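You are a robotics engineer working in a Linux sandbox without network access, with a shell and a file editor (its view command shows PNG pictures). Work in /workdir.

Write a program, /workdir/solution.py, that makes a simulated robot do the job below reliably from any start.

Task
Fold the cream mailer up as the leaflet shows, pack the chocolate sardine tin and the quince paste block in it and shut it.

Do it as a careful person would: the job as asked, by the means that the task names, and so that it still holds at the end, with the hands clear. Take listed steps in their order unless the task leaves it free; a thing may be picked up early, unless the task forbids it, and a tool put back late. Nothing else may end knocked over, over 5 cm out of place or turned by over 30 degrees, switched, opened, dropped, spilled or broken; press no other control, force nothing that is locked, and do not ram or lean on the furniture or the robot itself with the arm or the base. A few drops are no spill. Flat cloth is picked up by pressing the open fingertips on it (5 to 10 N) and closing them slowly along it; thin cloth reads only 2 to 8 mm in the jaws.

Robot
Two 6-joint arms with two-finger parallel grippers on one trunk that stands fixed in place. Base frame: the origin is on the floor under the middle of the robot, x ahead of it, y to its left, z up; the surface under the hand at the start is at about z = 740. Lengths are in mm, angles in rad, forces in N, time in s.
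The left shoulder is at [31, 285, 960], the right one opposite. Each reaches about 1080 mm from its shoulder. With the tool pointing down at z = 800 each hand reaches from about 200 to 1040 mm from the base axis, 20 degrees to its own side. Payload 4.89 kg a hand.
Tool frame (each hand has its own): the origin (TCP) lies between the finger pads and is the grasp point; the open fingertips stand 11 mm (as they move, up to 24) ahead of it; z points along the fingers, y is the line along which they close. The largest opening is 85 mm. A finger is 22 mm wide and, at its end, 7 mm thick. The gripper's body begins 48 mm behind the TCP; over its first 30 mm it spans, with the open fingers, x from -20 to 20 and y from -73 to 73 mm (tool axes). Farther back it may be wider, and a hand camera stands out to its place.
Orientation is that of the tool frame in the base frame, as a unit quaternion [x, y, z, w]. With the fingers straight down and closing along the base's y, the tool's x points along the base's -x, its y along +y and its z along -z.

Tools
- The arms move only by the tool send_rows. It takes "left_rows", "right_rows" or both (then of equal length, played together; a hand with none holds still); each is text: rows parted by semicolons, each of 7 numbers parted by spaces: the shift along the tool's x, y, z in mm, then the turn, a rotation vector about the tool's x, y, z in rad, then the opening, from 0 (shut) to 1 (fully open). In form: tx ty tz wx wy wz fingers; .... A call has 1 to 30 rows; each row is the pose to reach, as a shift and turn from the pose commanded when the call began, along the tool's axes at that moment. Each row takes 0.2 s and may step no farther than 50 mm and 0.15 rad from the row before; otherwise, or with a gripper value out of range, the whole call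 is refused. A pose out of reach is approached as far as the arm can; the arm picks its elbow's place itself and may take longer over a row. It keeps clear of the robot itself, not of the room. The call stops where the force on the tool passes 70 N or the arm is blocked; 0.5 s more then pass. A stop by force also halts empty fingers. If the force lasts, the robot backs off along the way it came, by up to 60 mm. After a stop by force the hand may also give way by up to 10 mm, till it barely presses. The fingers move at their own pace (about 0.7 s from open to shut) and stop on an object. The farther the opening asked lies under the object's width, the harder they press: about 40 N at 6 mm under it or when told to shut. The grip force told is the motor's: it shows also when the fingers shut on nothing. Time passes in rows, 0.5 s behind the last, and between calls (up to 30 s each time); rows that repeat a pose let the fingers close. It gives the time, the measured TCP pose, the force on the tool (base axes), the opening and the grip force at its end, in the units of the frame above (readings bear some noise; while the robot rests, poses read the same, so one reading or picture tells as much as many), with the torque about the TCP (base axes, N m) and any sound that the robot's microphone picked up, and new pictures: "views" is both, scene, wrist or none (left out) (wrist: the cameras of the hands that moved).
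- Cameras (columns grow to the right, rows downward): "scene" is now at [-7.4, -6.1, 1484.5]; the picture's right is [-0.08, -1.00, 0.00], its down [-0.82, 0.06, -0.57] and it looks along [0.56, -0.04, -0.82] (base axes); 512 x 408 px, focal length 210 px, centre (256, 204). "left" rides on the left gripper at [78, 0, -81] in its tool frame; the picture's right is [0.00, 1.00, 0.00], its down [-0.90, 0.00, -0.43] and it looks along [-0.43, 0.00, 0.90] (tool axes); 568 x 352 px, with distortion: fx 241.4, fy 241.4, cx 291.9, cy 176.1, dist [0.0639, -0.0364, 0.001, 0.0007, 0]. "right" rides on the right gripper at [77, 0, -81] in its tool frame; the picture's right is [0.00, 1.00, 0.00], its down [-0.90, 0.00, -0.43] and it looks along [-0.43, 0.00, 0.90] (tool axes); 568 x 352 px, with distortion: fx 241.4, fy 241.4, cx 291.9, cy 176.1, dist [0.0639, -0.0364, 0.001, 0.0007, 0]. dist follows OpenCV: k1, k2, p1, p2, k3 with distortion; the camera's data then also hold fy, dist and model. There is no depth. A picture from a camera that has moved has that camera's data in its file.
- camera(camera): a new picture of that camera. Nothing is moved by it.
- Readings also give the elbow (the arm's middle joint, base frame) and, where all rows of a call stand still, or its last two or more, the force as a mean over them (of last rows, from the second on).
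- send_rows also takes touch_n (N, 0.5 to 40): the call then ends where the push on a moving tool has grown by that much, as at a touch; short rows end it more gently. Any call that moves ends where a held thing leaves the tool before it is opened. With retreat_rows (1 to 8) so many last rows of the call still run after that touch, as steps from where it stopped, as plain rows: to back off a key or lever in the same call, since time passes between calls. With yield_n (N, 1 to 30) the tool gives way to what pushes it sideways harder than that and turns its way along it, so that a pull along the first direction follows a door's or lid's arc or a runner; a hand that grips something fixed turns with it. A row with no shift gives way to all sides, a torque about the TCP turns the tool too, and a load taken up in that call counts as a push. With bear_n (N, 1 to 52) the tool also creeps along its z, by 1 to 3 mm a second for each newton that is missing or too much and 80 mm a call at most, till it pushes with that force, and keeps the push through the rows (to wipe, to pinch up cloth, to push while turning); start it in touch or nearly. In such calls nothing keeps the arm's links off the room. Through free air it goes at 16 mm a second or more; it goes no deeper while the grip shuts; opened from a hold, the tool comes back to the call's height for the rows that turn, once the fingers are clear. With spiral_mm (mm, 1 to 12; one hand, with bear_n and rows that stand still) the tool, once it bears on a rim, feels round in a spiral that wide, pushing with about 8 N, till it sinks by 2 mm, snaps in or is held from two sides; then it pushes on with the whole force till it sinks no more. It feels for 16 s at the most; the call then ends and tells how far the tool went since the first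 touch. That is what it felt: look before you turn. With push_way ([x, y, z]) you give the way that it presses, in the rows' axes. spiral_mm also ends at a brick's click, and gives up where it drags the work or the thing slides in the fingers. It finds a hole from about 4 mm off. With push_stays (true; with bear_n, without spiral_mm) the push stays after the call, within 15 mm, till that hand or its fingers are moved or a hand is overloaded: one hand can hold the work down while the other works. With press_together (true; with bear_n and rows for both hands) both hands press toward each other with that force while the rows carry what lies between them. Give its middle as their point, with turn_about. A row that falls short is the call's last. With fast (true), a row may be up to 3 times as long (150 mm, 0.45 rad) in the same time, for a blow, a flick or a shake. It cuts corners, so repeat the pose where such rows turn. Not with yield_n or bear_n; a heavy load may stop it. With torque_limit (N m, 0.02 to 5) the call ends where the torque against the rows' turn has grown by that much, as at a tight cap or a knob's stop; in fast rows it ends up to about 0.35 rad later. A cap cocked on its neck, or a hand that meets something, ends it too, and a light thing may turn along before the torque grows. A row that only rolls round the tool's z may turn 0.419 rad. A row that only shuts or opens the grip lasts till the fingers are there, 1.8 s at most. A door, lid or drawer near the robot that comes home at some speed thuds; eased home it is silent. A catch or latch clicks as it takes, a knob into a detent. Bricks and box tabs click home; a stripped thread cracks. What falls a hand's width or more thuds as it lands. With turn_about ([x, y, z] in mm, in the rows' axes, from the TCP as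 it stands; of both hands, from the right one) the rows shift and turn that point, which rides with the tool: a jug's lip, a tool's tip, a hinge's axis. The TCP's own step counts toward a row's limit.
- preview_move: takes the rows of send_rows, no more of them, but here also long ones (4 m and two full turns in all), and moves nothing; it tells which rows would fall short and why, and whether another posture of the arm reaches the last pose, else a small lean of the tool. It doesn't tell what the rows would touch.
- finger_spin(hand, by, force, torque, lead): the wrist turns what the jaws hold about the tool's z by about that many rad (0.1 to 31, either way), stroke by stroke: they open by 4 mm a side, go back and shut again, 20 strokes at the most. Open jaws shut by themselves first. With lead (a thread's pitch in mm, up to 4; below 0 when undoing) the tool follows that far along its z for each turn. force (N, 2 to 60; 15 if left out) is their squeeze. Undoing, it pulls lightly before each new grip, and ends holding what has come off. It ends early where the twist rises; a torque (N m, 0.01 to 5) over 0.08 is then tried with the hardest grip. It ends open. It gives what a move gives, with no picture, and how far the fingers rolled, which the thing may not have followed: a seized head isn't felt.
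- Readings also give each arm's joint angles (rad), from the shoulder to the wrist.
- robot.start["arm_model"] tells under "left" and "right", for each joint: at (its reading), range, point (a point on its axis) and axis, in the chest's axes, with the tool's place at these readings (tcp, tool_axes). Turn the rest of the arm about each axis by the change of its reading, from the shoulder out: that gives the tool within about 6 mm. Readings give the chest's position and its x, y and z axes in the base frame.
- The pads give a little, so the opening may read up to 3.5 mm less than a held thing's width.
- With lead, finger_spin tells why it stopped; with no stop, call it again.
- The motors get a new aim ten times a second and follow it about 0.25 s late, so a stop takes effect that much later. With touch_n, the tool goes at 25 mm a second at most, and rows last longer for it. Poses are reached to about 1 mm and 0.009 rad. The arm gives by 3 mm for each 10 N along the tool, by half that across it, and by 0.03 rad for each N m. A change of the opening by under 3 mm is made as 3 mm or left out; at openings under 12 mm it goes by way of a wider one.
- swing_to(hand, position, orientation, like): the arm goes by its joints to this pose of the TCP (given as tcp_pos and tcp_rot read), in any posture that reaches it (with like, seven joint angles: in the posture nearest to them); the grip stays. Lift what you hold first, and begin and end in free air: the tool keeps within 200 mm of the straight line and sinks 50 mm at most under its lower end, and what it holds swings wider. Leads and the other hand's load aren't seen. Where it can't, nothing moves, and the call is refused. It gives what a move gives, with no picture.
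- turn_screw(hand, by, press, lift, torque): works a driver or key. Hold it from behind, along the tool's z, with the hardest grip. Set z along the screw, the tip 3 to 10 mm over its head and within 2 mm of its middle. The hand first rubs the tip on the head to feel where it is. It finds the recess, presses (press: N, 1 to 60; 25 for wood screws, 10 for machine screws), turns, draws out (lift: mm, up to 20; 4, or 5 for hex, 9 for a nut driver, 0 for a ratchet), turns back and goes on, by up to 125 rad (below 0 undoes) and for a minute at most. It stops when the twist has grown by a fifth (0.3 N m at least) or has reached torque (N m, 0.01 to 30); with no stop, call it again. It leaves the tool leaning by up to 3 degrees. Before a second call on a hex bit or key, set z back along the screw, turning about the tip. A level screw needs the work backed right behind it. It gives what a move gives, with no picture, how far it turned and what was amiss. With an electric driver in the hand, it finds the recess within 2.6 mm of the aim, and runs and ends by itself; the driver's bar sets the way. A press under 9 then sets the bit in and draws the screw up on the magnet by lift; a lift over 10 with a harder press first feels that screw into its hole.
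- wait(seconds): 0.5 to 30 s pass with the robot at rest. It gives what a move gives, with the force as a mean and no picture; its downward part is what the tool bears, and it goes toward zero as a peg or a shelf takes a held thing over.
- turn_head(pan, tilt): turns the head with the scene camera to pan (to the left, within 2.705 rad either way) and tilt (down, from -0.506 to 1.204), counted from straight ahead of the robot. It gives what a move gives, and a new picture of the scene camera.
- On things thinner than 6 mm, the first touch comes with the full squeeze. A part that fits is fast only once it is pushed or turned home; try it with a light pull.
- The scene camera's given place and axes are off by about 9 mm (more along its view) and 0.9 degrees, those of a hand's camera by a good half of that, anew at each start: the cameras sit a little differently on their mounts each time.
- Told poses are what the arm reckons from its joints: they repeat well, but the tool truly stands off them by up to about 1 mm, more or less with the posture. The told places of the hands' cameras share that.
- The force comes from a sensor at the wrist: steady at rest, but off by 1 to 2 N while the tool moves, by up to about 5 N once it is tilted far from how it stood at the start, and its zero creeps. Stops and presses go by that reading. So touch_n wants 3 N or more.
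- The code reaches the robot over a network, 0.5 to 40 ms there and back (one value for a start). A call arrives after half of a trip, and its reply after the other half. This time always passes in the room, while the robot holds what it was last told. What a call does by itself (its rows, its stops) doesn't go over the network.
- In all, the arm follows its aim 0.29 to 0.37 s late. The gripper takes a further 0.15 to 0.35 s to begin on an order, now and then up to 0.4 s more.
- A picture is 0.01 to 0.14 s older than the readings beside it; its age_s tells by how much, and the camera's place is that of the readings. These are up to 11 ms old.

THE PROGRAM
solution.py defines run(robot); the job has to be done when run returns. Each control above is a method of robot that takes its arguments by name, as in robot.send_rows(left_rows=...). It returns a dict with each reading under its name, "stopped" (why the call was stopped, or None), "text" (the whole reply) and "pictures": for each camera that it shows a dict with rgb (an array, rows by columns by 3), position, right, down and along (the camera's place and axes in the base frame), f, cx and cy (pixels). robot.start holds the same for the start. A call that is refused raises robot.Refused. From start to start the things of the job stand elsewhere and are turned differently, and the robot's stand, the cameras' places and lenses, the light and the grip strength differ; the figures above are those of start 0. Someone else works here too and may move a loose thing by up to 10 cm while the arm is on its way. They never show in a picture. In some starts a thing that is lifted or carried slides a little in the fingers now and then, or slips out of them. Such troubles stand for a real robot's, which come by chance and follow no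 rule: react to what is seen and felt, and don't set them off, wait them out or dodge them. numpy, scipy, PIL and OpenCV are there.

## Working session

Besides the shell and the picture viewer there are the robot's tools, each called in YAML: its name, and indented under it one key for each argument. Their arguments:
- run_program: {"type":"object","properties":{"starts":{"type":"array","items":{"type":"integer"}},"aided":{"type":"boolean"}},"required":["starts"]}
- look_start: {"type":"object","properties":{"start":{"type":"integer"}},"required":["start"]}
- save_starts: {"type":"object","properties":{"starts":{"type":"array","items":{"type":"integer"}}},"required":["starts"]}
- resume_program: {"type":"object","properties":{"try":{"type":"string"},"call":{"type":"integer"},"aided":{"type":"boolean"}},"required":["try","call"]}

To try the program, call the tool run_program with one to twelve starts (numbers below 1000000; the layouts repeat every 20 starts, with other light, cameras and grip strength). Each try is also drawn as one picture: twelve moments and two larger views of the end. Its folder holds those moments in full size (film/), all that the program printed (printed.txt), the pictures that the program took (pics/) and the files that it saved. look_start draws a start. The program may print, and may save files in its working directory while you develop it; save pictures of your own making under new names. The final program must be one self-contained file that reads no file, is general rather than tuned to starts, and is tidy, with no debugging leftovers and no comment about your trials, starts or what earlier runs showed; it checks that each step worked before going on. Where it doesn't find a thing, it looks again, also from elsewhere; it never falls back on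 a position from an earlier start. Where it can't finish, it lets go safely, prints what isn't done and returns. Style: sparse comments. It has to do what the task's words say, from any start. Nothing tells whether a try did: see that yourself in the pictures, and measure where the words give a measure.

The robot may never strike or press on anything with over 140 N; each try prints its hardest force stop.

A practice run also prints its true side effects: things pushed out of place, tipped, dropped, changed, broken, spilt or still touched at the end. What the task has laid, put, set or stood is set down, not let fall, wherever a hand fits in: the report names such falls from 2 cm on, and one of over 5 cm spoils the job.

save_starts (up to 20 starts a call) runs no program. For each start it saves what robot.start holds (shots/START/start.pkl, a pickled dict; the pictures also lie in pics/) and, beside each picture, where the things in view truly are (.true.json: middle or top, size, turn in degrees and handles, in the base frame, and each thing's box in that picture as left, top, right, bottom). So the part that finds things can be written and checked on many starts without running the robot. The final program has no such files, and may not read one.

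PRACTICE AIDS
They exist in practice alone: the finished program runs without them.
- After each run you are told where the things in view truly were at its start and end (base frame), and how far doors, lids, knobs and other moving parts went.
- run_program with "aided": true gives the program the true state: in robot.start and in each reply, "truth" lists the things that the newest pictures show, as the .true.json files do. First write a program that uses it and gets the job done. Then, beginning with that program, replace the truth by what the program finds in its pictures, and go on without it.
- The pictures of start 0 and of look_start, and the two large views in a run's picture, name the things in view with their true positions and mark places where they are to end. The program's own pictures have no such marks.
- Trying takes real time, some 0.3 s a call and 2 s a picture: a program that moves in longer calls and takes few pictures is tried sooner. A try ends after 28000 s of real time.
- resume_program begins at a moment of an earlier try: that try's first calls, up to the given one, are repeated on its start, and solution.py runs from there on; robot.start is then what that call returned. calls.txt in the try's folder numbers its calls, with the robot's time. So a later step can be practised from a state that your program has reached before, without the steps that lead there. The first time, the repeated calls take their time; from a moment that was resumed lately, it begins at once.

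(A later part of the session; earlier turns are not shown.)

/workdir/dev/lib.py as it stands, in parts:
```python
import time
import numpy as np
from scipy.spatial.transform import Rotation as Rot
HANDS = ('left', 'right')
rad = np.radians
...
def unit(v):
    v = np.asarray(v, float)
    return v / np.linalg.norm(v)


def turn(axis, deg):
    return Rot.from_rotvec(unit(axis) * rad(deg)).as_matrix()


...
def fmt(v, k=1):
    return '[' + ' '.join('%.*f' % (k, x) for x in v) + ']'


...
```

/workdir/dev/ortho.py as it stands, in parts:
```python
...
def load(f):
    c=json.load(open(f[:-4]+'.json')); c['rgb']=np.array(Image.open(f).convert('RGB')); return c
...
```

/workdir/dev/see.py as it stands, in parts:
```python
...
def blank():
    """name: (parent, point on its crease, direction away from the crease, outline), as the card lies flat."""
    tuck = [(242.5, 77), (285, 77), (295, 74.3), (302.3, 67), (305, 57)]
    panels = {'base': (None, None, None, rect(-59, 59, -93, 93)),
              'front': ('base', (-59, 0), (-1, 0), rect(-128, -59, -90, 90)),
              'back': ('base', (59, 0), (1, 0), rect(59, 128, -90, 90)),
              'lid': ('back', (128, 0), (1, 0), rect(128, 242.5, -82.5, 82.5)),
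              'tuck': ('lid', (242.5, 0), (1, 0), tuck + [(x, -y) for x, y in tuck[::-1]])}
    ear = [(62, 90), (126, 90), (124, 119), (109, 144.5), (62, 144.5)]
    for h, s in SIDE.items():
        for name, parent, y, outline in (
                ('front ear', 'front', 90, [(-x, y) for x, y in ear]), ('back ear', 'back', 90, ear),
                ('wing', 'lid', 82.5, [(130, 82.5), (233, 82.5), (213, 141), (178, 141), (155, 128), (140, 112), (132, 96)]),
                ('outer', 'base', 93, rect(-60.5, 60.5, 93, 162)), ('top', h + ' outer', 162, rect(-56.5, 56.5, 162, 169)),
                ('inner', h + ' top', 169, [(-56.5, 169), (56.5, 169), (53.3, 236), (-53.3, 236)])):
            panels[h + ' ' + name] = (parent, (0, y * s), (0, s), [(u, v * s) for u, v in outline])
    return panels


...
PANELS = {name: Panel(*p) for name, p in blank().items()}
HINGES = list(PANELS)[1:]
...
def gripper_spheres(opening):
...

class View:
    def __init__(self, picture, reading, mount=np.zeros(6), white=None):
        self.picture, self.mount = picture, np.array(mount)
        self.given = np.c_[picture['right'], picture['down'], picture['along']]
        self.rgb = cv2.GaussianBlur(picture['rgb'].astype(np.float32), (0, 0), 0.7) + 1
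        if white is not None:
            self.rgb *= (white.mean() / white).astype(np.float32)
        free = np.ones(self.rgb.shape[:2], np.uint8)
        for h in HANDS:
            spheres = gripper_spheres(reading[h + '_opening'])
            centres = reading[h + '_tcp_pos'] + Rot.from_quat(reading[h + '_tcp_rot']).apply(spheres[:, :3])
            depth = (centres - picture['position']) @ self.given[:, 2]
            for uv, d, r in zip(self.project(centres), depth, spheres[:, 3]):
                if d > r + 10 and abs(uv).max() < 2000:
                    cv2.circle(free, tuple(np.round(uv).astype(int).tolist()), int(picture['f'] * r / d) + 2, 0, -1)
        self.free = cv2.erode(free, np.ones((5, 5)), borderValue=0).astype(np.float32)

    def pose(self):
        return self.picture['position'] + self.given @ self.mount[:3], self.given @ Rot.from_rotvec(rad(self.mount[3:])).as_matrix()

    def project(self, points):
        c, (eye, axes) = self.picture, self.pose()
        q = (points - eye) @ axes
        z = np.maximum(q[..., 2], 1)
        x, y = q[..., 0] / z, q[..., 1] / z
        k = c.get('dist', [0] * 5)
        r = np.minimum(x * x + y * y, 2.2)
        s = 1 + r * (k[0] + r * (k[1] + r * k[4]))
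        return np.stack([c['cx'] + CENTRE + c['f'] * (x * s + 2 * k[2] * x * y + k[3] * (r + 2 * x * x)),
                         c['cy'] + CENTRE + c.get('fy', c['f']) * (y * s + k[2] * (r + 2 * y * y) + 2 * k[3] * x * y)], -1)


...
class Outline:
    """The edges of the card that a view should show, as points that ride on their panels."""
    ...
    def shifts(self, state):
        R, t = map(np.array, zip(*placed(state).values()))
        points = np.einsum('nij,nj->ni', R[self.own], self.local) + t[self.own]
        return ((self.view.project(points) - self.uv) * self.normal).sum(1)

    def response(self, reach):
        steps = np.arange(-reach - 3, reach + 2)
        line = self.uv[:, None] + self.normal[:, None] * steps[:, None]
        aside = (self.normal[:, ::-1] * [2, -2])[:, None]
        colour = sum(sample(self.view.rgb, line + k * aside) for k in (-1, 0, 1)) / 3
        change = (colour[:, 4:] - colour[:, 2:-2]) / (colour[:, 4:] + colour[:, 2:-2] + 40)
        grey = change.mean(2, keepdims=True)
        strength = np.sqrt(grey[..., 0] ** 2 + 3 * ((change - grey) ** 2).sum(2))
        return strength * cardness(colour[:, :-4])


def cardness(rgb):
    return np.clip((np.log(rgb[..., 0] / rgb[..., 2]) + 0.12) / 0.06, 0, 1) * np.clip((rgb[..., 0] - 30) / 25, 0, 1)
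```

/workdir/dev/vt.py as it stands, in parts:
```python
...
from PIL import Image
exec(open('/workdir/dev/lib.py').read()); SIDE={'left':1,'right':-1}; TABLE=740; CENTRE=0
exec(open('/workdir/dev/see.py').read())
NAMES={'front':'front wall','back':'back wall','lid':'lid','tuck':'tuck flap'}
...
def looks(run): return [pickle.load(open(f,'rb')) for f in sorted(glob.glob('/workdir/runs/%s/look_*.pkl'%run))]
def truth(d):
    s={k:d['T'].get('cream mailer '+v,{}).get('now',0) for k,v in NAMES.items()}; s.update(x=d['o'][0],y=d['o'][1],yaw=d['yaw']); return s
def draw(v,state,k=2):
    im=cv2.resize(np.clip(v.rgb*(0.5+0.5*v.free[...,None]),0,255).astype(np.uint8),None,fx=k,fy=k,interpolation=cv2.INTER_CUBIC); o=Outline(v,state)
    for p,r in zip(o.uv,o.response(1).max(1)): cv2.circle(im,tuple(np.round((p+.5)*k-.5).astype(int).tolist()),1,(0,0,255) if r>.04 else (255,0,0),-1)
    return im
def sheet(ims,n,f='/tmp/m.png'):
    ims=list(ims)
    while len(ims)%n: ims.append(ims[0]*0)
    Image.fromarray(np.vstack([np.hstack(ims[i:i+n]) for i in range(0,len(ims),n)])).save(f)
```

View /tmp/m.png

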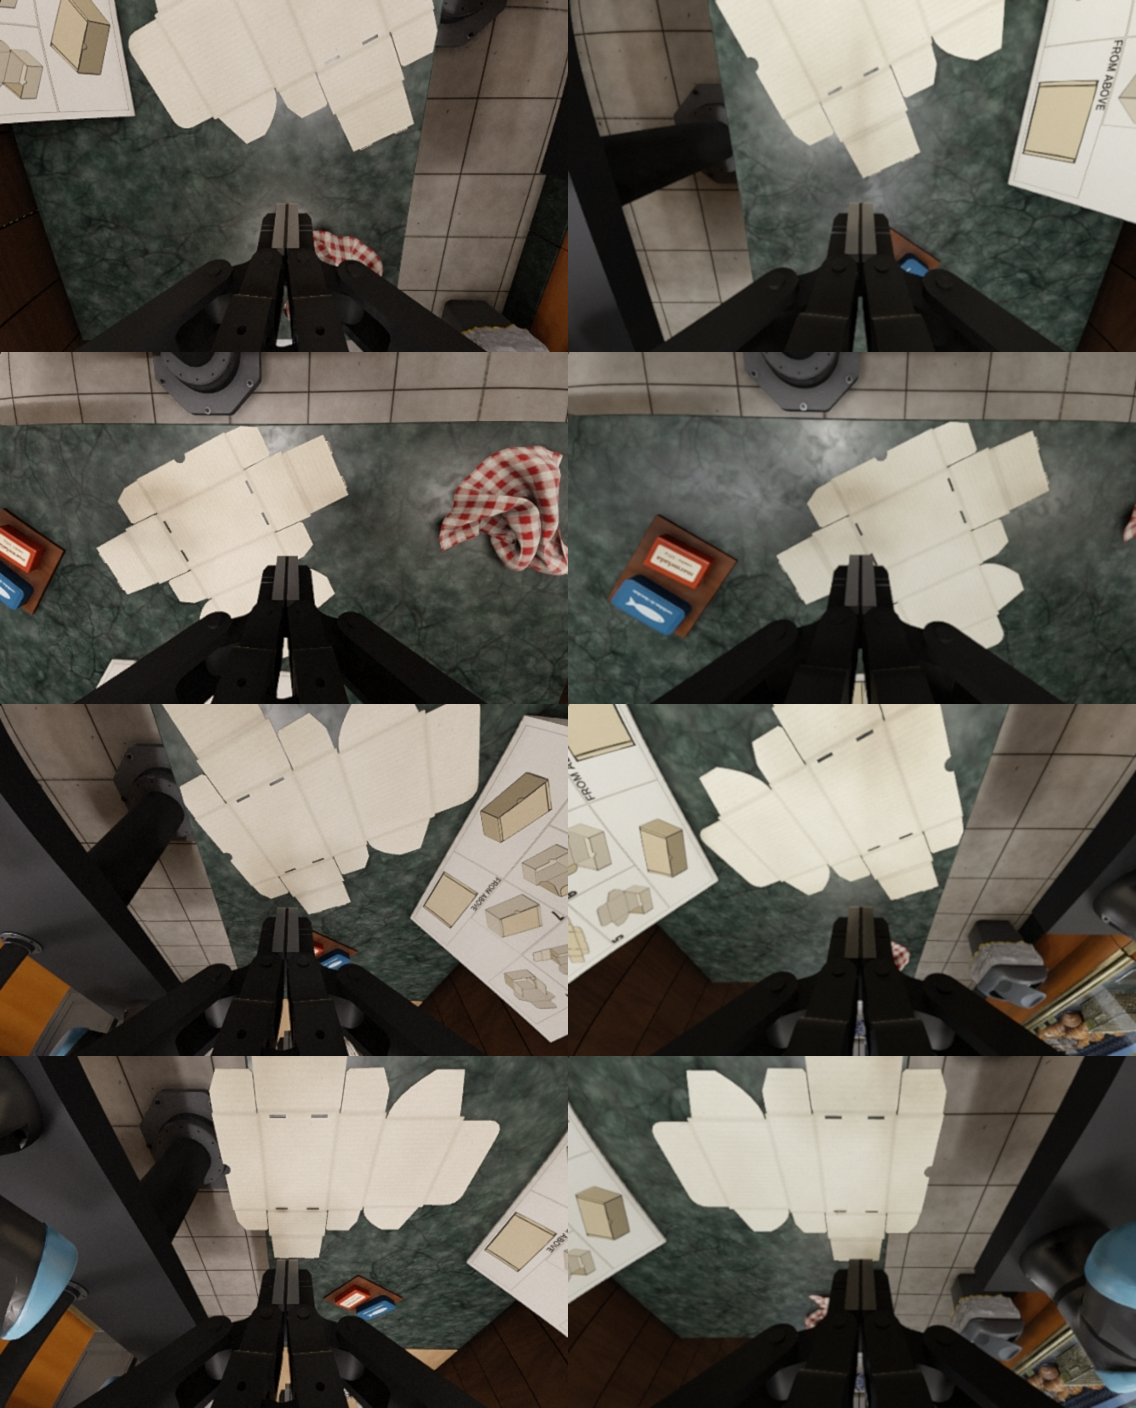

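```bash
cd /workdir && cat > /tmp/a.py <<'E'
exec(open('/workdir/dev/vt.py').read())
ims=[]
for s in range(12):
    r=pickle.load(open('shots/%d/start.pkl'%s,'rb'))
    ims.append(r['pictures']['scene']['rgb'][20:360])
sheet(ims,3)
print(r.keys(), r['pictures']['scene'].keys(), r['pictures']['left'].keys())
E
python3 /tmp/a.py; ls shots/0 shots/0/pics; python3 -c "
import json;d=json.load(open('/workdir/shots/0/pics/000_scene.true.json'));print(str(d)[:1500])"
```

```text
dict_keys(['stopped', 'text', 'time', 'left_tcp_pos', 'left_tcp_rot', 'left_contact_force', 'left_wrist_torque', 'left_opening', 'left_grip_force', 'left_joint angles', 'left_elbow', 'right_tcp_pos', 'right_tcp_rot', 'right_contact_force', 'right_wrist_torque', 'right_opening', 'right_grip_force', 'right_joint angles', 'right_elbow', 'chest position', 'chest axes', 'head pan, tilt', 'pictures', 'arm_model']) dict_keys(['position', 'right', 'down', 'along', 'f', 'cx', 'cy', 'age_s', 'rgb']) dict_keys(['position', 'right', 'down', 'along', 'f', 'cx', 'cy', 'fy', 'dist', 'model', 'age_s', 'rgb'])
shots/0:
pics
start.pkl

shots/0/pics:
000_left.json
000_left.png
000_left.true.json
000_right.json
000_right.png
000_right.true.json
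000_scene.json
000_scene.png
000_scene.true.json
{'time_s': 0.0, 'things': [{'name': 'cream mailer', 'centre': [441.0, 120.0, 741.0], 'size': [186.0, 118.0, 3.0], 'yaw': -113.0, 'tilt': 0, 'foot_top_z': [740.0, 743.0], 'box': [190, 206, 244, 242]}, {'name': 'chocolate sardine tin', 'centre': [579.0, -199.0, 758.0], 'size': [106.0, 58.0, 21.0], 'yaw': -58.0, 'tilt': 0, 'foot_top_z': [748.0, 769.0], 'box': [277, 179, 302, 199]}, {'name': 'cream mailer inside', 'top': [445.0, 119.0, 743.0], 'size': [142.0, 91.0], 'yaw': -113.0}, {'name': 'quince paste block', 'centre': [503.0, -253.0, 758.0], 'size': [85.0, 55.0, 21.0], 'yaw': -51.0, 'tilt': 0, 'foot_top_z': [748.0, 769.0], 'box': [294, 192, 317, 213]}, {'name': 'cream mailer left back ear', 'centre': [571.0, 192.0, 741.0], 'handles': [[575.0, 213.0, 741.0]], 'moves': 'turns', 'axis': [0.92, -0.39, 0.0], 'pivot': [563.0, 167.0, 741.0], 'now': 0.0, 'shut_open': [90.0, 0.0], 'box': [193, 193, 210, 205]}, {'name': 'cream mailer left outer wall', 'centre': [490.0, 239.0, 741.0], 'moves': 'turns', 'axis': [0.92, -0.39, 0.0], 'pivot': [477.0, 207.0, 741.0], 'now': -0.0, 'shut_open': [90.0, 0.0], 'box': [175, 201, 203, 229]}, {'name': 'cream mailer left wall top', 'centre': [505.0, 273.0, 741.0], 'moves': 'turns', 'axis': [0.92, -0.39, 0.0], 'pivot': [504.0, 270.0, 741.0], 'now': 0.0, 'shut_open': [90.0, 0.0], 'box': [174, 202, 188, 223]}, {'name': 'cream mailer back wall', 'centre': [527.0, 84.0, 741.0], 'moves': 'turns', 'axis': [-0.39, -0.92, 0.0], 'pivot': [495.0, 98.0, 741.0], '
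```

View /tmp/m.png

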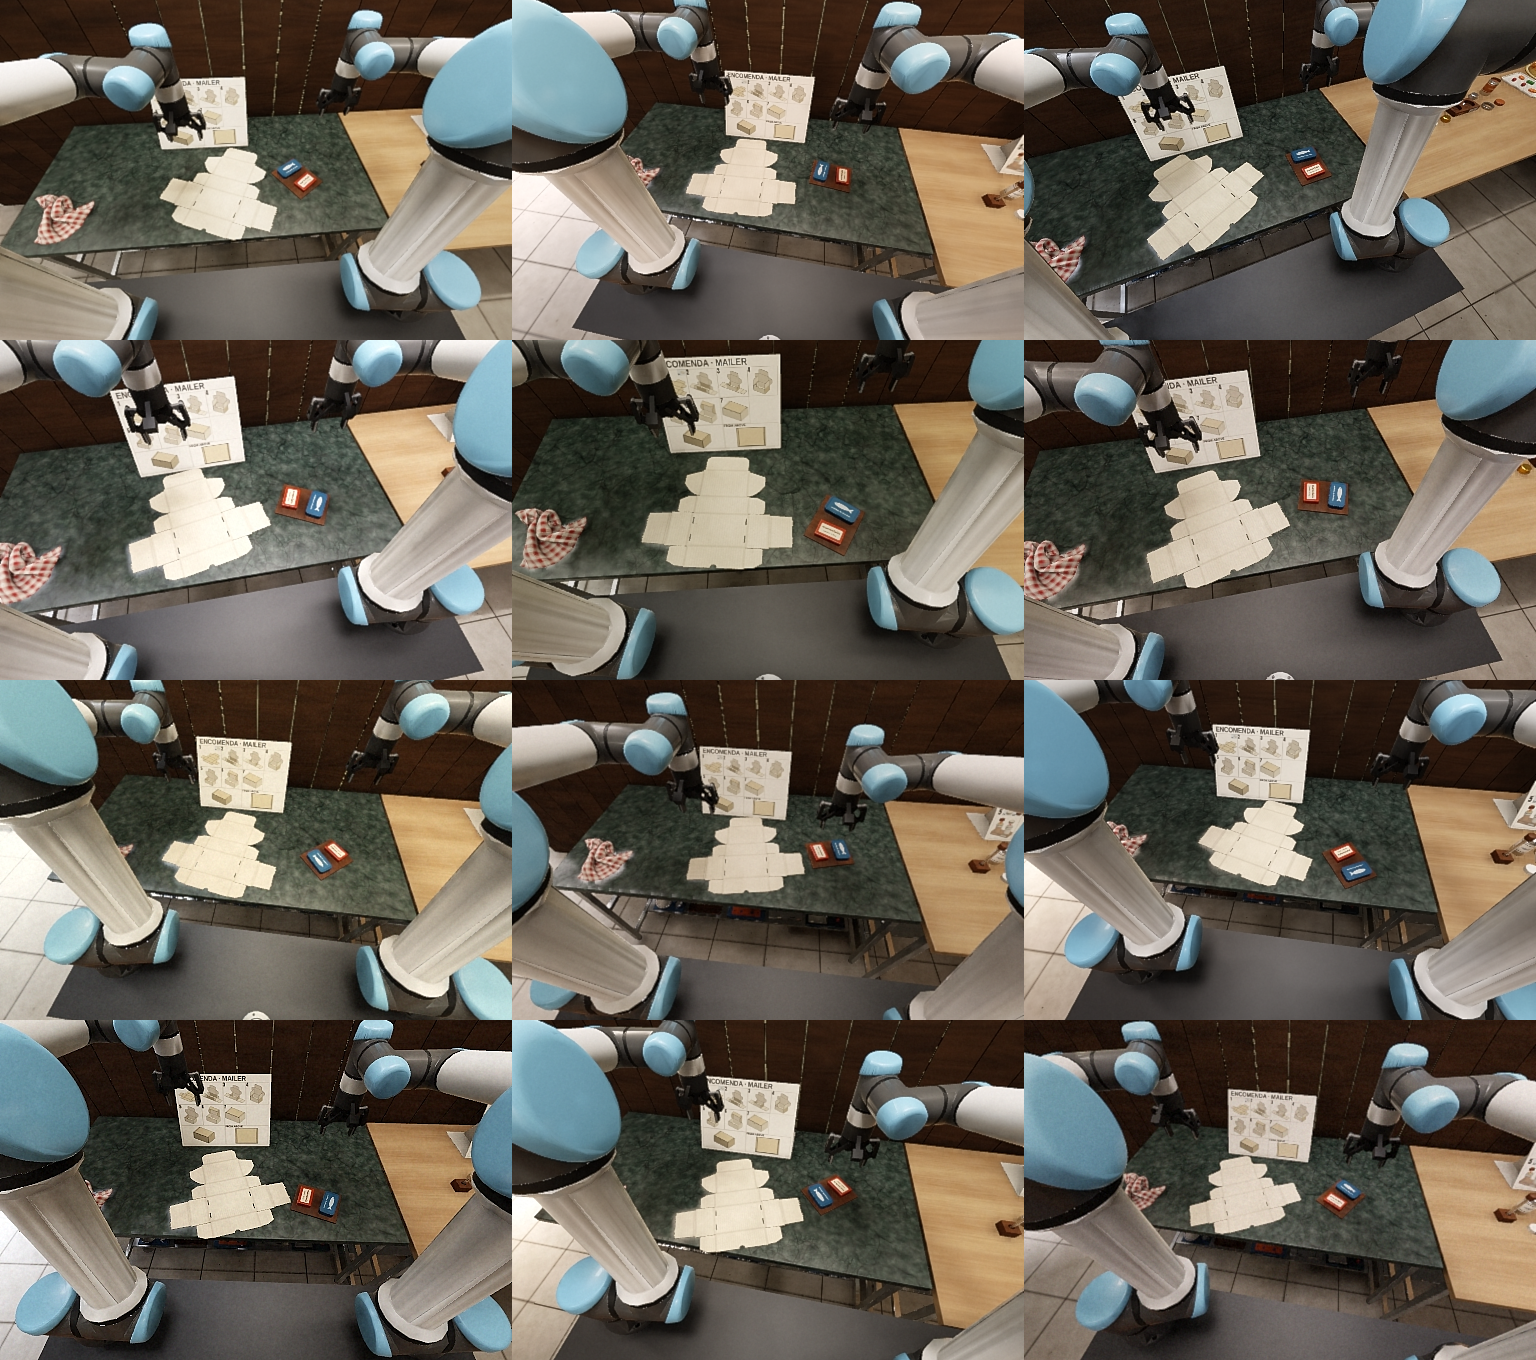

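```bash
cd /workdir && python3 - <<'E'
s=open('dev/lib.py').read()
s=s.replace('''    return Rot.from_rotvec(unit(axis) * rad(deg)).as_matrix()
''','''    return cv2.Rodrigues(unit(axis) * rad(deg))[0]
''').replace('import numpy as np','import cv2\nimport numpy as np')
open('dev/lib.py','w').write(s)
s=open('dev/see.py').read()
i=s.index('class View:'); j=s.index('    def project(self')
s=s[:i]+'''class View:
    def __init__(self, picture, reading, mount):
        self.picture, self.mount = picture, mount
        self.given = np.c_[picture['right'], picture['down'], picture['along']]
        self.rgb = cv2.GaussianBlur(picture['rgb'].astype(np.float32), (0, 0), 0.7) + 1
        free = np.ones(self.rgb.shape[:2], np.uint8)
        for h in HANDS:
            spheres = gripper_spheres(reading[h + '_opening'])
            centres = reading[h + '_tcp_pos'] + Rot.from_quat(reading[h + '_tcp_rot']).apply(spheres[:, :3])
            depth = (centres - picture['position']) @ self.given[:, 2]
            for uv, d, r in zip(self.project(centres), depth, spheres[:, 3]):
                if d > r + 10 and abs(uv).max() < 2000:
                    cv2.circle(free, tuple(np.round(uv).astype(int).tolist()), int(picture['f'] * r / d) + 2, 0, -1)
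        self.free = cv2.erode(free, np.ones((5, 5)), borderValue=0).astype(np.float32)

    def pose(self):
        return self.picture['position'] + self.given @ self.mount[:3], self.given @ cv2.Rodrigues(rad(self.mount[3:]))[0]

'''+s[j:]
i=s.index('def cardness')
s=s[:i]+'''    def peaks(self, reach):
        r = self.response(reach + 1)
        a, b, c = r[:, :-2], r[:, 1:-1], r[:, 2:]
        top = (b > a) & (b >= c)
        return np.arange(-reach, reach + 1) + top * 0.5 * (c - a) / np.maximum(2 * b - a - c, 1e-6), top * b ** 2 / (b ** 2 + EDGE ** 2)


EDGE = 0.03


def cardness(rgb):
    return np.clip((rgb[..., 0] - 60) / 40, 0, 1)


def fit(views, state, free, reaches=(8, 4, 3)):
    """Moves the free values, given as (holder, key, spread), till the outlines lie on the pictures' edges."""
    values = lambda: np.array([holder[key] for holder, key, _ in free], float)
    prior, stiff = values(), 1 / np.array([spread for _, _, spread in free]) ** 2
    for reach in reaches:
        outlines = [Outline(v, state) for v in views]
        place, strength = map(np.vstack, zip(*(o.peaks(reach) for o in outlines)))
        weight = np.concatenate([o.weight for o in outlines])
        slope = []
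        for holder, key, _ in free:
            holder[key] += 0.05
            slope.append(np.concatenate([o.shifts(state) for o in outlines]) / 0.05)
            holder[key] -= 0.05
        slope, step = np.array(slope), np.zeros(len(free))
        for width in np.geomspace(reach * 0.7, max(reach * 0.25, 0.7), 8):
            near = strength * np.exp(-0.5 * ((place - (step @ slope)[:, None]) / width) ** 2)
            near *= (weight / (near.sum(1) + 0.25))[:, None]
            step = np.linalg.solve((slope * near.sum(1)) @ slope.T + np.diag(stiff), slope @ (near * place).sum(1) + stiff * (prior - values()))
        for (holder, key, _), d in zip(free, step):
            holder[key] += d
    return near.sum() / weight.sum()
'''
s=s.replace("        return strength * cardness(colour[:, :-4])\n\n\n    def peaks","        return strength * cardness(colour[:, :-4])\n\n    def peaks")
open('dev/see.py','w').write(s)
E
cat > /tmp/a.py <<'E'
exec(open('/workdir/dev/vt.py').read())
for CENTRE in (0,-0.5):
  for run in ('044_start12','044_start11','045_start11','045_start13'):
    L=looks(run); t0=time.time()
    mount={h:np.zeros(6) for h in HANDS}
    V=[View(d['r']['pictures'][h],d['r'],mount[h]) for d in L[1:4] for h in HANDS]
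    T=truth(L[3]); s=dict(T)
    free=[(s,k,20) for k in ('x','y','yaw')]+[(mount[h],i,5 if i<3 else 0.6) for h in HANDS for i in range(6)]
    q=fit(V,s,free,(14,8,4,3,3))
    print(CENTRE,run,'q%.2f'%q,fmt([s[k]-T[k] for k in ('x','y','yaw')],2),fmt(mount['left'],2),fmt(mount['right'],2),'%.1fs'%(time.time()-t0))
sheet([draw(v,s) for v in V[2:6]],2)
E
python3 /tmp/a.py
```

```text
0 044_start12 q0.72 [-0.53 -0.68 -0.19] [2.66 -0.08 16.82 0.02 -0.50 -0.05] [1.72 2.21 6.17 0.13 -0.20 0.33] 0.2s
0 044_start11 q0.72 [1.66 0.87 0.21] [3.23 0.69 -7.67 -0.20 -0.19 -0.37] [0.32 3.82 8.65 -0.01 -0.28 -0.50] 0.2s
0 045_start11 q0.72 [1.66 0.87 0.21] [3.23 0.69 -7.67 -0.20 -0.19 -0.37] [0.32 3.82 8.65 -0.01 -0.28 -0.50] 0.2s
0 045_start13 q0.72 [0.34 -0.62 -0.10] [-3.50 7.53 6.10 -0.04 -0.00 0.29] [-3.36 -5.23 1.00 -0.13 0.66 0.03] 0.2s
-0.5 044_start12 q0.72 [-0.55 -0.70 -0.19] [2.37 -0.52 17.05 0.07 -0.57 -0.05] [0.95 2.02 6.45 0.22 -0.20 0.34] 0.2s
-0.5 044_start11 q0.72 [1.67 0.87 0.21] [2.63 0.24 -7.52 -0.14 -0.22 -0.35] [-0.37 3.33 8.79 0.04 -0.30 -0.50] 0.2s
-0.5 045_start11 q0.72 [1.67 0.87 0.21] [2.63 0.24 -7.52 -0.14 -0.22 -0.35] [-0.37 3.33 8.79 0.04 -0.30 -0.50] 0.2s
-0.5 045_start13 q0.72 [0.35 -0.63 -0.09] [-3.99 6.97 6.26 -0.00 -0.04 0.30] [-4.08 -5.54 1.22 -0.06 0.65 0.03] 0.2s
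```

View /tmp/m.png

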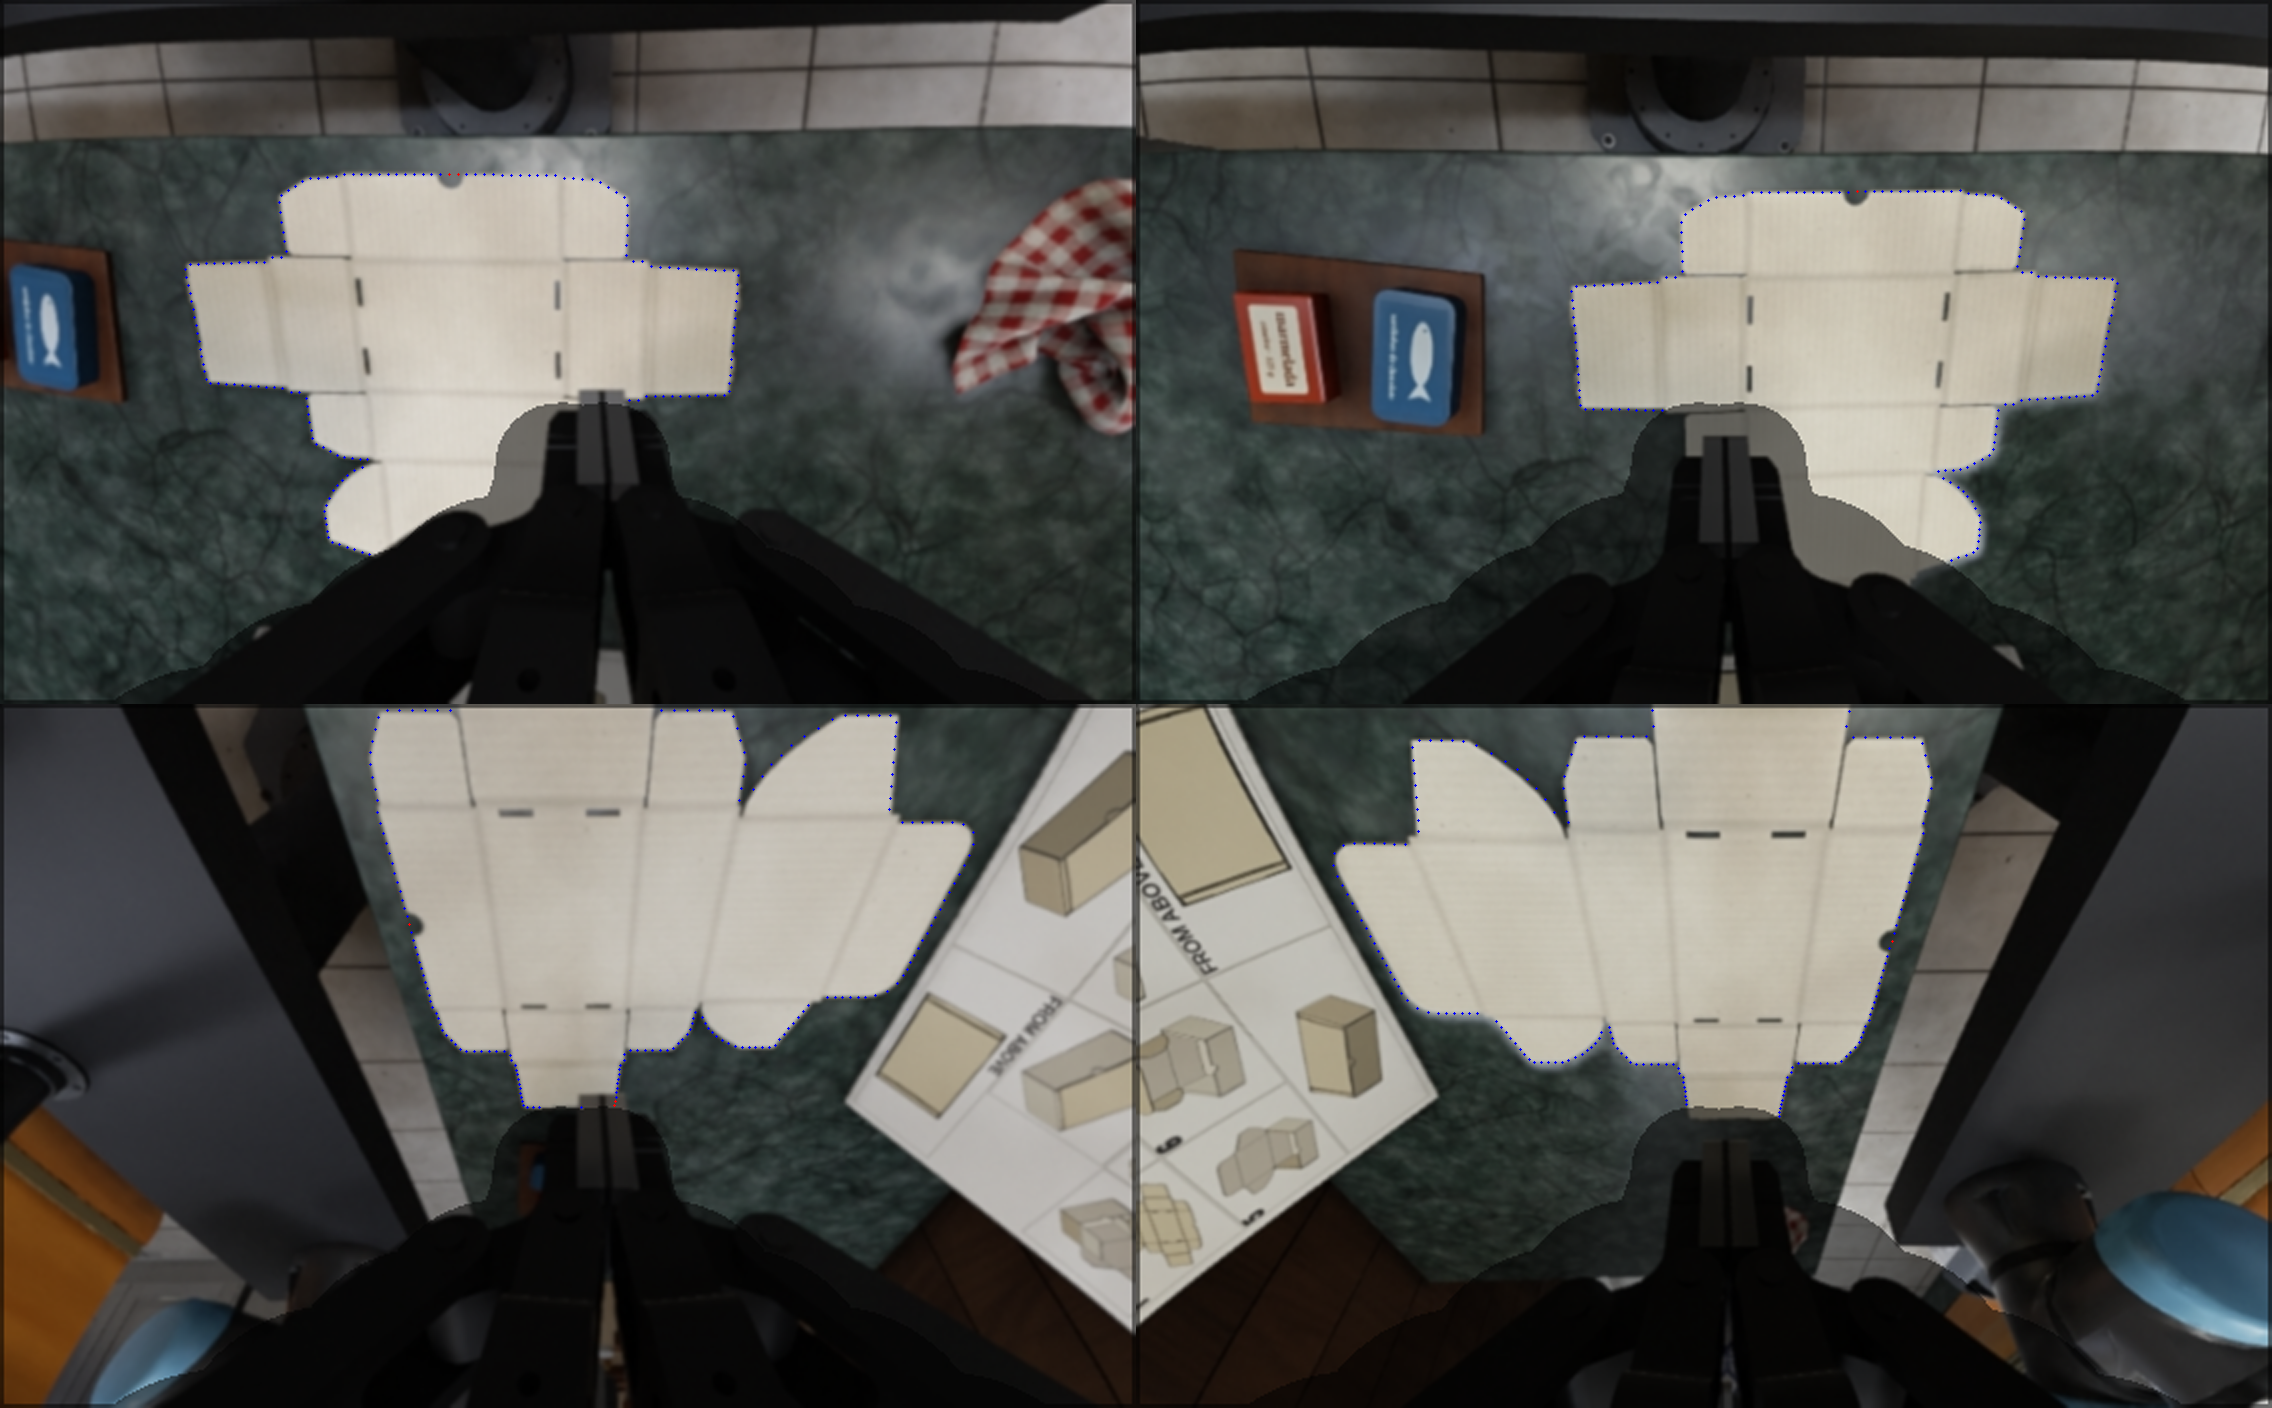

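```bash
cd /workdir && cat > /tmp/a.py <<'E'
exec(open('/workdir/dev/vt.py').read())
import collections
CENTRE=-0.5
old=Outline.shifts
B={'b':0.}
def sh(self,state):
    if not hasattr(self,'b0'): self.b0=B['b']
    return old(self,state)+B['b']-self.b0
oldp=Outline.peaks
def pk(self,reach):
    self.b0=B['b']
    p,s=oldp(self,reach); return p-B['b'],s
Outline.shifts=sh; Outline.peaks=pk
res=collections.defaultdict(list)
for run in ('044_start12','045_start11','045_start13'):
    L=looks(run); t0=time.time(); B['b']=0.
    mount={h:np.zeros(6) for h in HANDS}
    T=truth(L[3]); s=dict(T)
    free=[(s,k,20) for k in ('x','y','yaw')]+[(mount[h],i,[5,5,10,.6,.6,.6][i]) for h in HANDS for i in range(6)]+[(B,'b',2)]
    for reaches in ((14,8,4),(3,3,3)):
        V=[View(d['r']['pictures'][h],d['r'],mount[h]) for d in L[1:4] for h in HANDS]
        q=fit(V,s,free,reaches)
    print(run,'q%.2f'%q,'bias %.2f'%B['b'],fmt([s[k]-T[k] for k in ('x','y','yaw')],2),fmt(mount['left'],2),fmt(mount['right'],2),'%.1fs'%(time.time()-t0))
    for v in V:
        o=Outline(v,s); p,st=o.peaks(3); k=st.argmax(1); r=p[np.arange(len(k)),k]
        ok=st.max(1)>.7
        print('  view rms %.2f mean %.2f n %d'%(r[ok].std(),r[ok].mean(),ok.sum()),end='')
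        for own,l,rr,w in zip(o.own[ok],o.local[ok],r[ok],o.weight[ok]):
            res[(list(PANELS)[own].replace('left ','').replace('right ',''),round(l[0]),abs(round(l[1])))].append(rr/(w*.6))
    print()
cur=None
for k in sorted(res):
    if k[0]!=cur: cur=k[0]; print('\n'+cur,end=': ')
    print('(%d,%d)%.1f'%(k[1],k[2],np.median(res[k])),end=' ')
E
python3 /tmp/a.py
```

```text
044_start12 q0.72 bias 0.30 [-0.41 -0.66 -0.18] [2.60 -0.54 15.97 0.02 -0.57 -0.05] [-0.01 2.46 5.51 0.22 -0.08 0.35] 0.3s
  view rms 0.51 mean -0.04 n 111  view rms 0.68 mean 0.09 n 122  view rms 0.49 mean 0.07 n 170  view rms 0.80 mean 0.24 n 168  view rms 0.51 mean 0.04 n 175  view rms 0.79 mean 0.04 n 182
045_start11 q0.73 bias 0.31 [1.85 0.80 0.22] [2.72 0.46 -8.54 -0.17 -0.23 -0.36] [-0.09 2.91 7.58 -0.05 -0.34 -0.53] 0.3s
  view rms 0.56 mean 0.04 n 125  view rms 0.65 mean 0.06 n 110  view rms 0.46 mean 0.16 n 148  view rms 0.56 mean 0.02 n 163  view rms 0.59 mean -0.03 n 176  view rms 0.57 mean -0.02 n 180
045_start13 q0.73 bias 0.41 [0.54 -0.63 -0.10] [-4.62 6.69 4.75 -0.10 0.02 0.33] [-3.79 -5.72 -0.26 -0.14 0.61 0.02] 0.3s
  view rms 0.57 mean 0.04 n 116  view rms 0.59 mean -0.01 n 118  view rms 0.43 mean 0.09 n 154  view rms 0.50 mean 0.04 n 163  view rms 0.59 mean 0.01 n 173  view rms 0.72 mean 0.02 n 197

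back ear: (66,144)-0.7 (74,144)-0.1 (82,144)-0.1 (89,144)-0.2 (97,144)-0.0 (105,144)-0.0 (111,141)0.3 (115,135)0.2 (118,129)-0.0 (122,122)-0.2 (124,115)-0.5 (125,101)-0.5 (125,108)-0.4 (126,94)-0.5 
front: (-128,7)-1.2 (-128,14)-0.3 (-128,22)-0.1 (-128,29)-0.2 (-128,36)-0.1 (-128,43)-0.0 (-128,50)-0.0 (-128,58)-0.1 (-128,65)-0.2 (-128,72)-0.2 (-128,79)-0.1 (-128,86)-0.3 
front ear: (-126,94)0.2 (-125,101)0.1 (-125,108)0.3 (-124,115)0.2 (-122,122)0.3 (-118,129)0.7 (-115,135)0.8 (-111,141)0.8 (-105,144)-0.2 (-97,144)0.1 (-89,144)-0.0 (-82,144)-0.1 (-74,144)-0.1 (-66,144)-0.8 
inner: (-56,173)-0.1 (-56,180)-0.0 (-56,188)0.1 (-55,195)0.1 (-55,202)0.2 (-55,210)0.3 (-54,217)0.4 (-54,225)0.5 (-53,232)0.4 (-50,236)-0.4 (-43,236)0.6 (-36,236)1.5 (-28,236)1.7 (-21,236)0.8 (-14,236)-0.4 (-7,236)-0.4 (0,236)-0.4 (7,236)-0.4 (14,236)-0.2 (21,236)0.9 (28,236)1.6 (36,236)1.6 (43,236)0.4 (50,236)-0.4 (53,232)-0.6 (54,217)-0.5 (54,225)-0.5 (55,195)-0.6 (55,202)-0.6 (55,210)-0.5 (56,173)-0.7 (56,180)-0.7 (56,188)-0.7 
outer: (-60,150)0.0 (-60,158)0.1 (60,150)-0.7 (60,158)-0.6 
top: (-56,166)0.2 (56,166)-0.2 
tuck: (246,77)0.6 (253,77)0.5 (260,77)0.8 (267,77)0.7 (274,77)0.8 (281,77)0.6 (290,76)0.0 (299,71)-0.4 (304,62)-0.4 (305,4)-0.4 (305,11)-0.4 (305,18)-0.4 (305,25)-0.4 (305,32)-0.3 (305,39)-0.3 (305,46)-0.4 (305,53)-0.4 
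wing: (131,89)-1.3 (134,100)-0.8 (138,108)-1.4 (142,115)-1.7 (148,120)-1.7 (152,125)-2.0 (159,130)-1.7 (166,134)-0.7 (174,139)-0.1 (182,141)0.9 (188,141)1.0 (196,141)1.0 (202,141)1.1 (210,141)1.0 (214,137)1.4 (217,130)1.5 (219,123)1.5 (222,115)1.7 (224,108)1.9 (227,101)1.9 (229,93)1.9 (232,86)2.0 
```

```bash
cd /workdir && python3 - <<'E'
s=open('dev/see.py').read()
s=s.replace("[(130, 82.5), (233, 82.5), (213, 141), (178, 141), (155, 128), (140, 112), (132, 96)]","[(131, 82.5), (235, 82.5), (214, 142), (180, 142), (156, 126.3), (141.5, 111), (133.3, 95.5)]")
s=s.replace("[(242.5, 77), (285, 77), (295, 74.3), (302.3, 67), (305, 57)]","[(242.5, 77.5), (285, 77.5), (295, 74.3), (302.3, 67), (305, 57)]")
s=s.replace("np.arange(-reach, reach + 1) + top * 0.5","np.arange(-reach, reach + 1) - 0.3 + top * 0.5")
s=s.replace("c['cx'] + CENTRE + ","c['cx'] - 0.5 + ").replace("c['cy'] + CENTRE + ","c['cy'] - 0.5 + ")
open('dev/see.py','w').write(s)
E
cat >> dev/vt.py <<'E'
def calibrated(run):
    L=looks(run); mount={h:np.zeros(6) for h in HANDS}; s=truth(L[3])
    free=[(s,k,20) for k in ('x','y','yaw')]+[(mount[h],i,[5,5,10,.6,.6,.6][i]) for h in HANDS for i in range(6)]
    for reaches in ((14,8,4),(3,3,3)):
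        fit([View(d['r']['pictures'][h],d['r'],mount[h]) for d in L[1:4] for h in HANDS],s,free,reaches)
    return L,mount
def views(d,mount): return [View(p,d['r'],mount[h]) for h,p in d['r']['pictures'].items() if h in HANDS]
def short(k): return ''.join(w[0] for w in k.split()) if ' ' in k else k
def diff(s,T,lim=3): return fmt([s[k]-T[k] for k in ('x','y','yaw')])+' '+' '.join('%s%+.0f'%(short(k),s[k]-T[k]) for k in HINGES if abs(s[k]-T[k])>lim)
E
cat > /tmp/a.py <<'E'
exec(open('/workdir/dev/vt.py').read())
ims=[]
for run in ('044_start12','045_start11','045_start13'):
    L,mount=calibrated(run); print(run)
    for d in L[4:]:
        if d['tag'] in ('item','near','held','placed'): continue
        V=views(d,mount); T=truth(d); s=dict(T); t0=time.time()
        q=fit(V,s,[(s,k,5) for k in ('x','y','yaw')]+[(s,k,4) for k in HINGES],(6,4,3))
        print('  %-10s q%.2f'%(d['tag'],q),diff(s,T),'%.1fs'%(time.time()-t0))
        if run=='045_start11' and d['tag'] in ('back','rightears','raised','leftside','box','wings'): ims.append(draw(V[-1],s)[:520,150:1000])
sheet(ims,2)
E
python3 /tmp/a.py
```

```text
044_start12
  square     q0.75 [-0.9 -0.8 0.1]  0.1s
  front      q0.76 [-1.4 -0.8 0.0]  0.1s
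  back       q0.74 [-1.0 -0.7 -0.0]  0.1s
  rightears  q0.73 [-0.8 -0.5 0.1]  0.1s
  leftears   q0.75 [-0.7 -1.2 0.0]  0.0s
  raised     q0.74 [-0.9 -0.7 -0.3]  0.0s
  leftside   q0.74 [-0.4 -1.5 -0.1]  0.0s
  rightside  q0.72 [-1.1 0.1 0.1]  0.0s
  box        q0.70 [-0.4 -0.9 0.4]  0.1s
  packed     q0.70 [-0.5 -0.7 0.3]  0.1s
  rightwing  q0.68 [-1.2 -0.3 -0.3]  0.1s
  wings      q0.71 [-0.8 -1.4 -0.1]  0.0s
  tuck       q0.66 [-1.8 -0.5 0.5]  0.0s
  lowered    q0.59 [-1.3 -0.5 0.2]  0.0s
  shut       q0.73 [-0.6 -1.1 0.0] rt-4 ri+4 0.1s
045_start11
  square     q0.78 [0.9 0.7 0.3]  0.1s
  front      q0.76 [0.9 -0.1 0.5]  0.1s
  back       q0.76 [1.1 0.9 0.2]  0.1s
  rightears  q0.73 [1.0 0.6 0.4]  0.1s
  leftears   q0.76 [0.9 -0.3 0.2]  0.0s
  raised     q0.72 [0.4 -0.6 0.2] lo+5 0.0s
  leftside   q0.75 [0.6 -0.5 -0.0]  0.0s
  rightside  q0.65 [0.5 1.7 0.2]  0.0s
  box        q0.67 [1.1 1.1 0.2] li-3 0.1s
  packed     q0.69 [0.8 1.2 0.1]  0.1s
  rightwing  q0.67 [0.8 1.0 0.1] tuck-3 0.1s
  wings      q0.72 [0.8 -0.6 0.1]  0.0s
  tuck       q0.60 [0.2 0.9 0.7]  0.0s
  lowered    q0.59 [2.0 0.4 0.2]  0.0s
  shut       q0.72 [1.1 0.3 0.5]  0.1s
045_start13
  square     q0.77 [-0.2 -0.8 0.2]  0.1s
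  front      q0.77 [0.3 -0.6 -0.0]  0.1s
  back       q0.75 [0.1 -0.5 -0.2]  0.1s
  rightears  q0.74 [-0.3 -0.6 -0.1]  0.1s
  leftears   q0.75 [0.1 -0.5 0.1]  0.0s
  raised     q0.75 [-0.2 -0.6 -0.2]  0.0s
  leftside   q0.68 [0.8 -0.9 0.0] lt-6 0.0s
```

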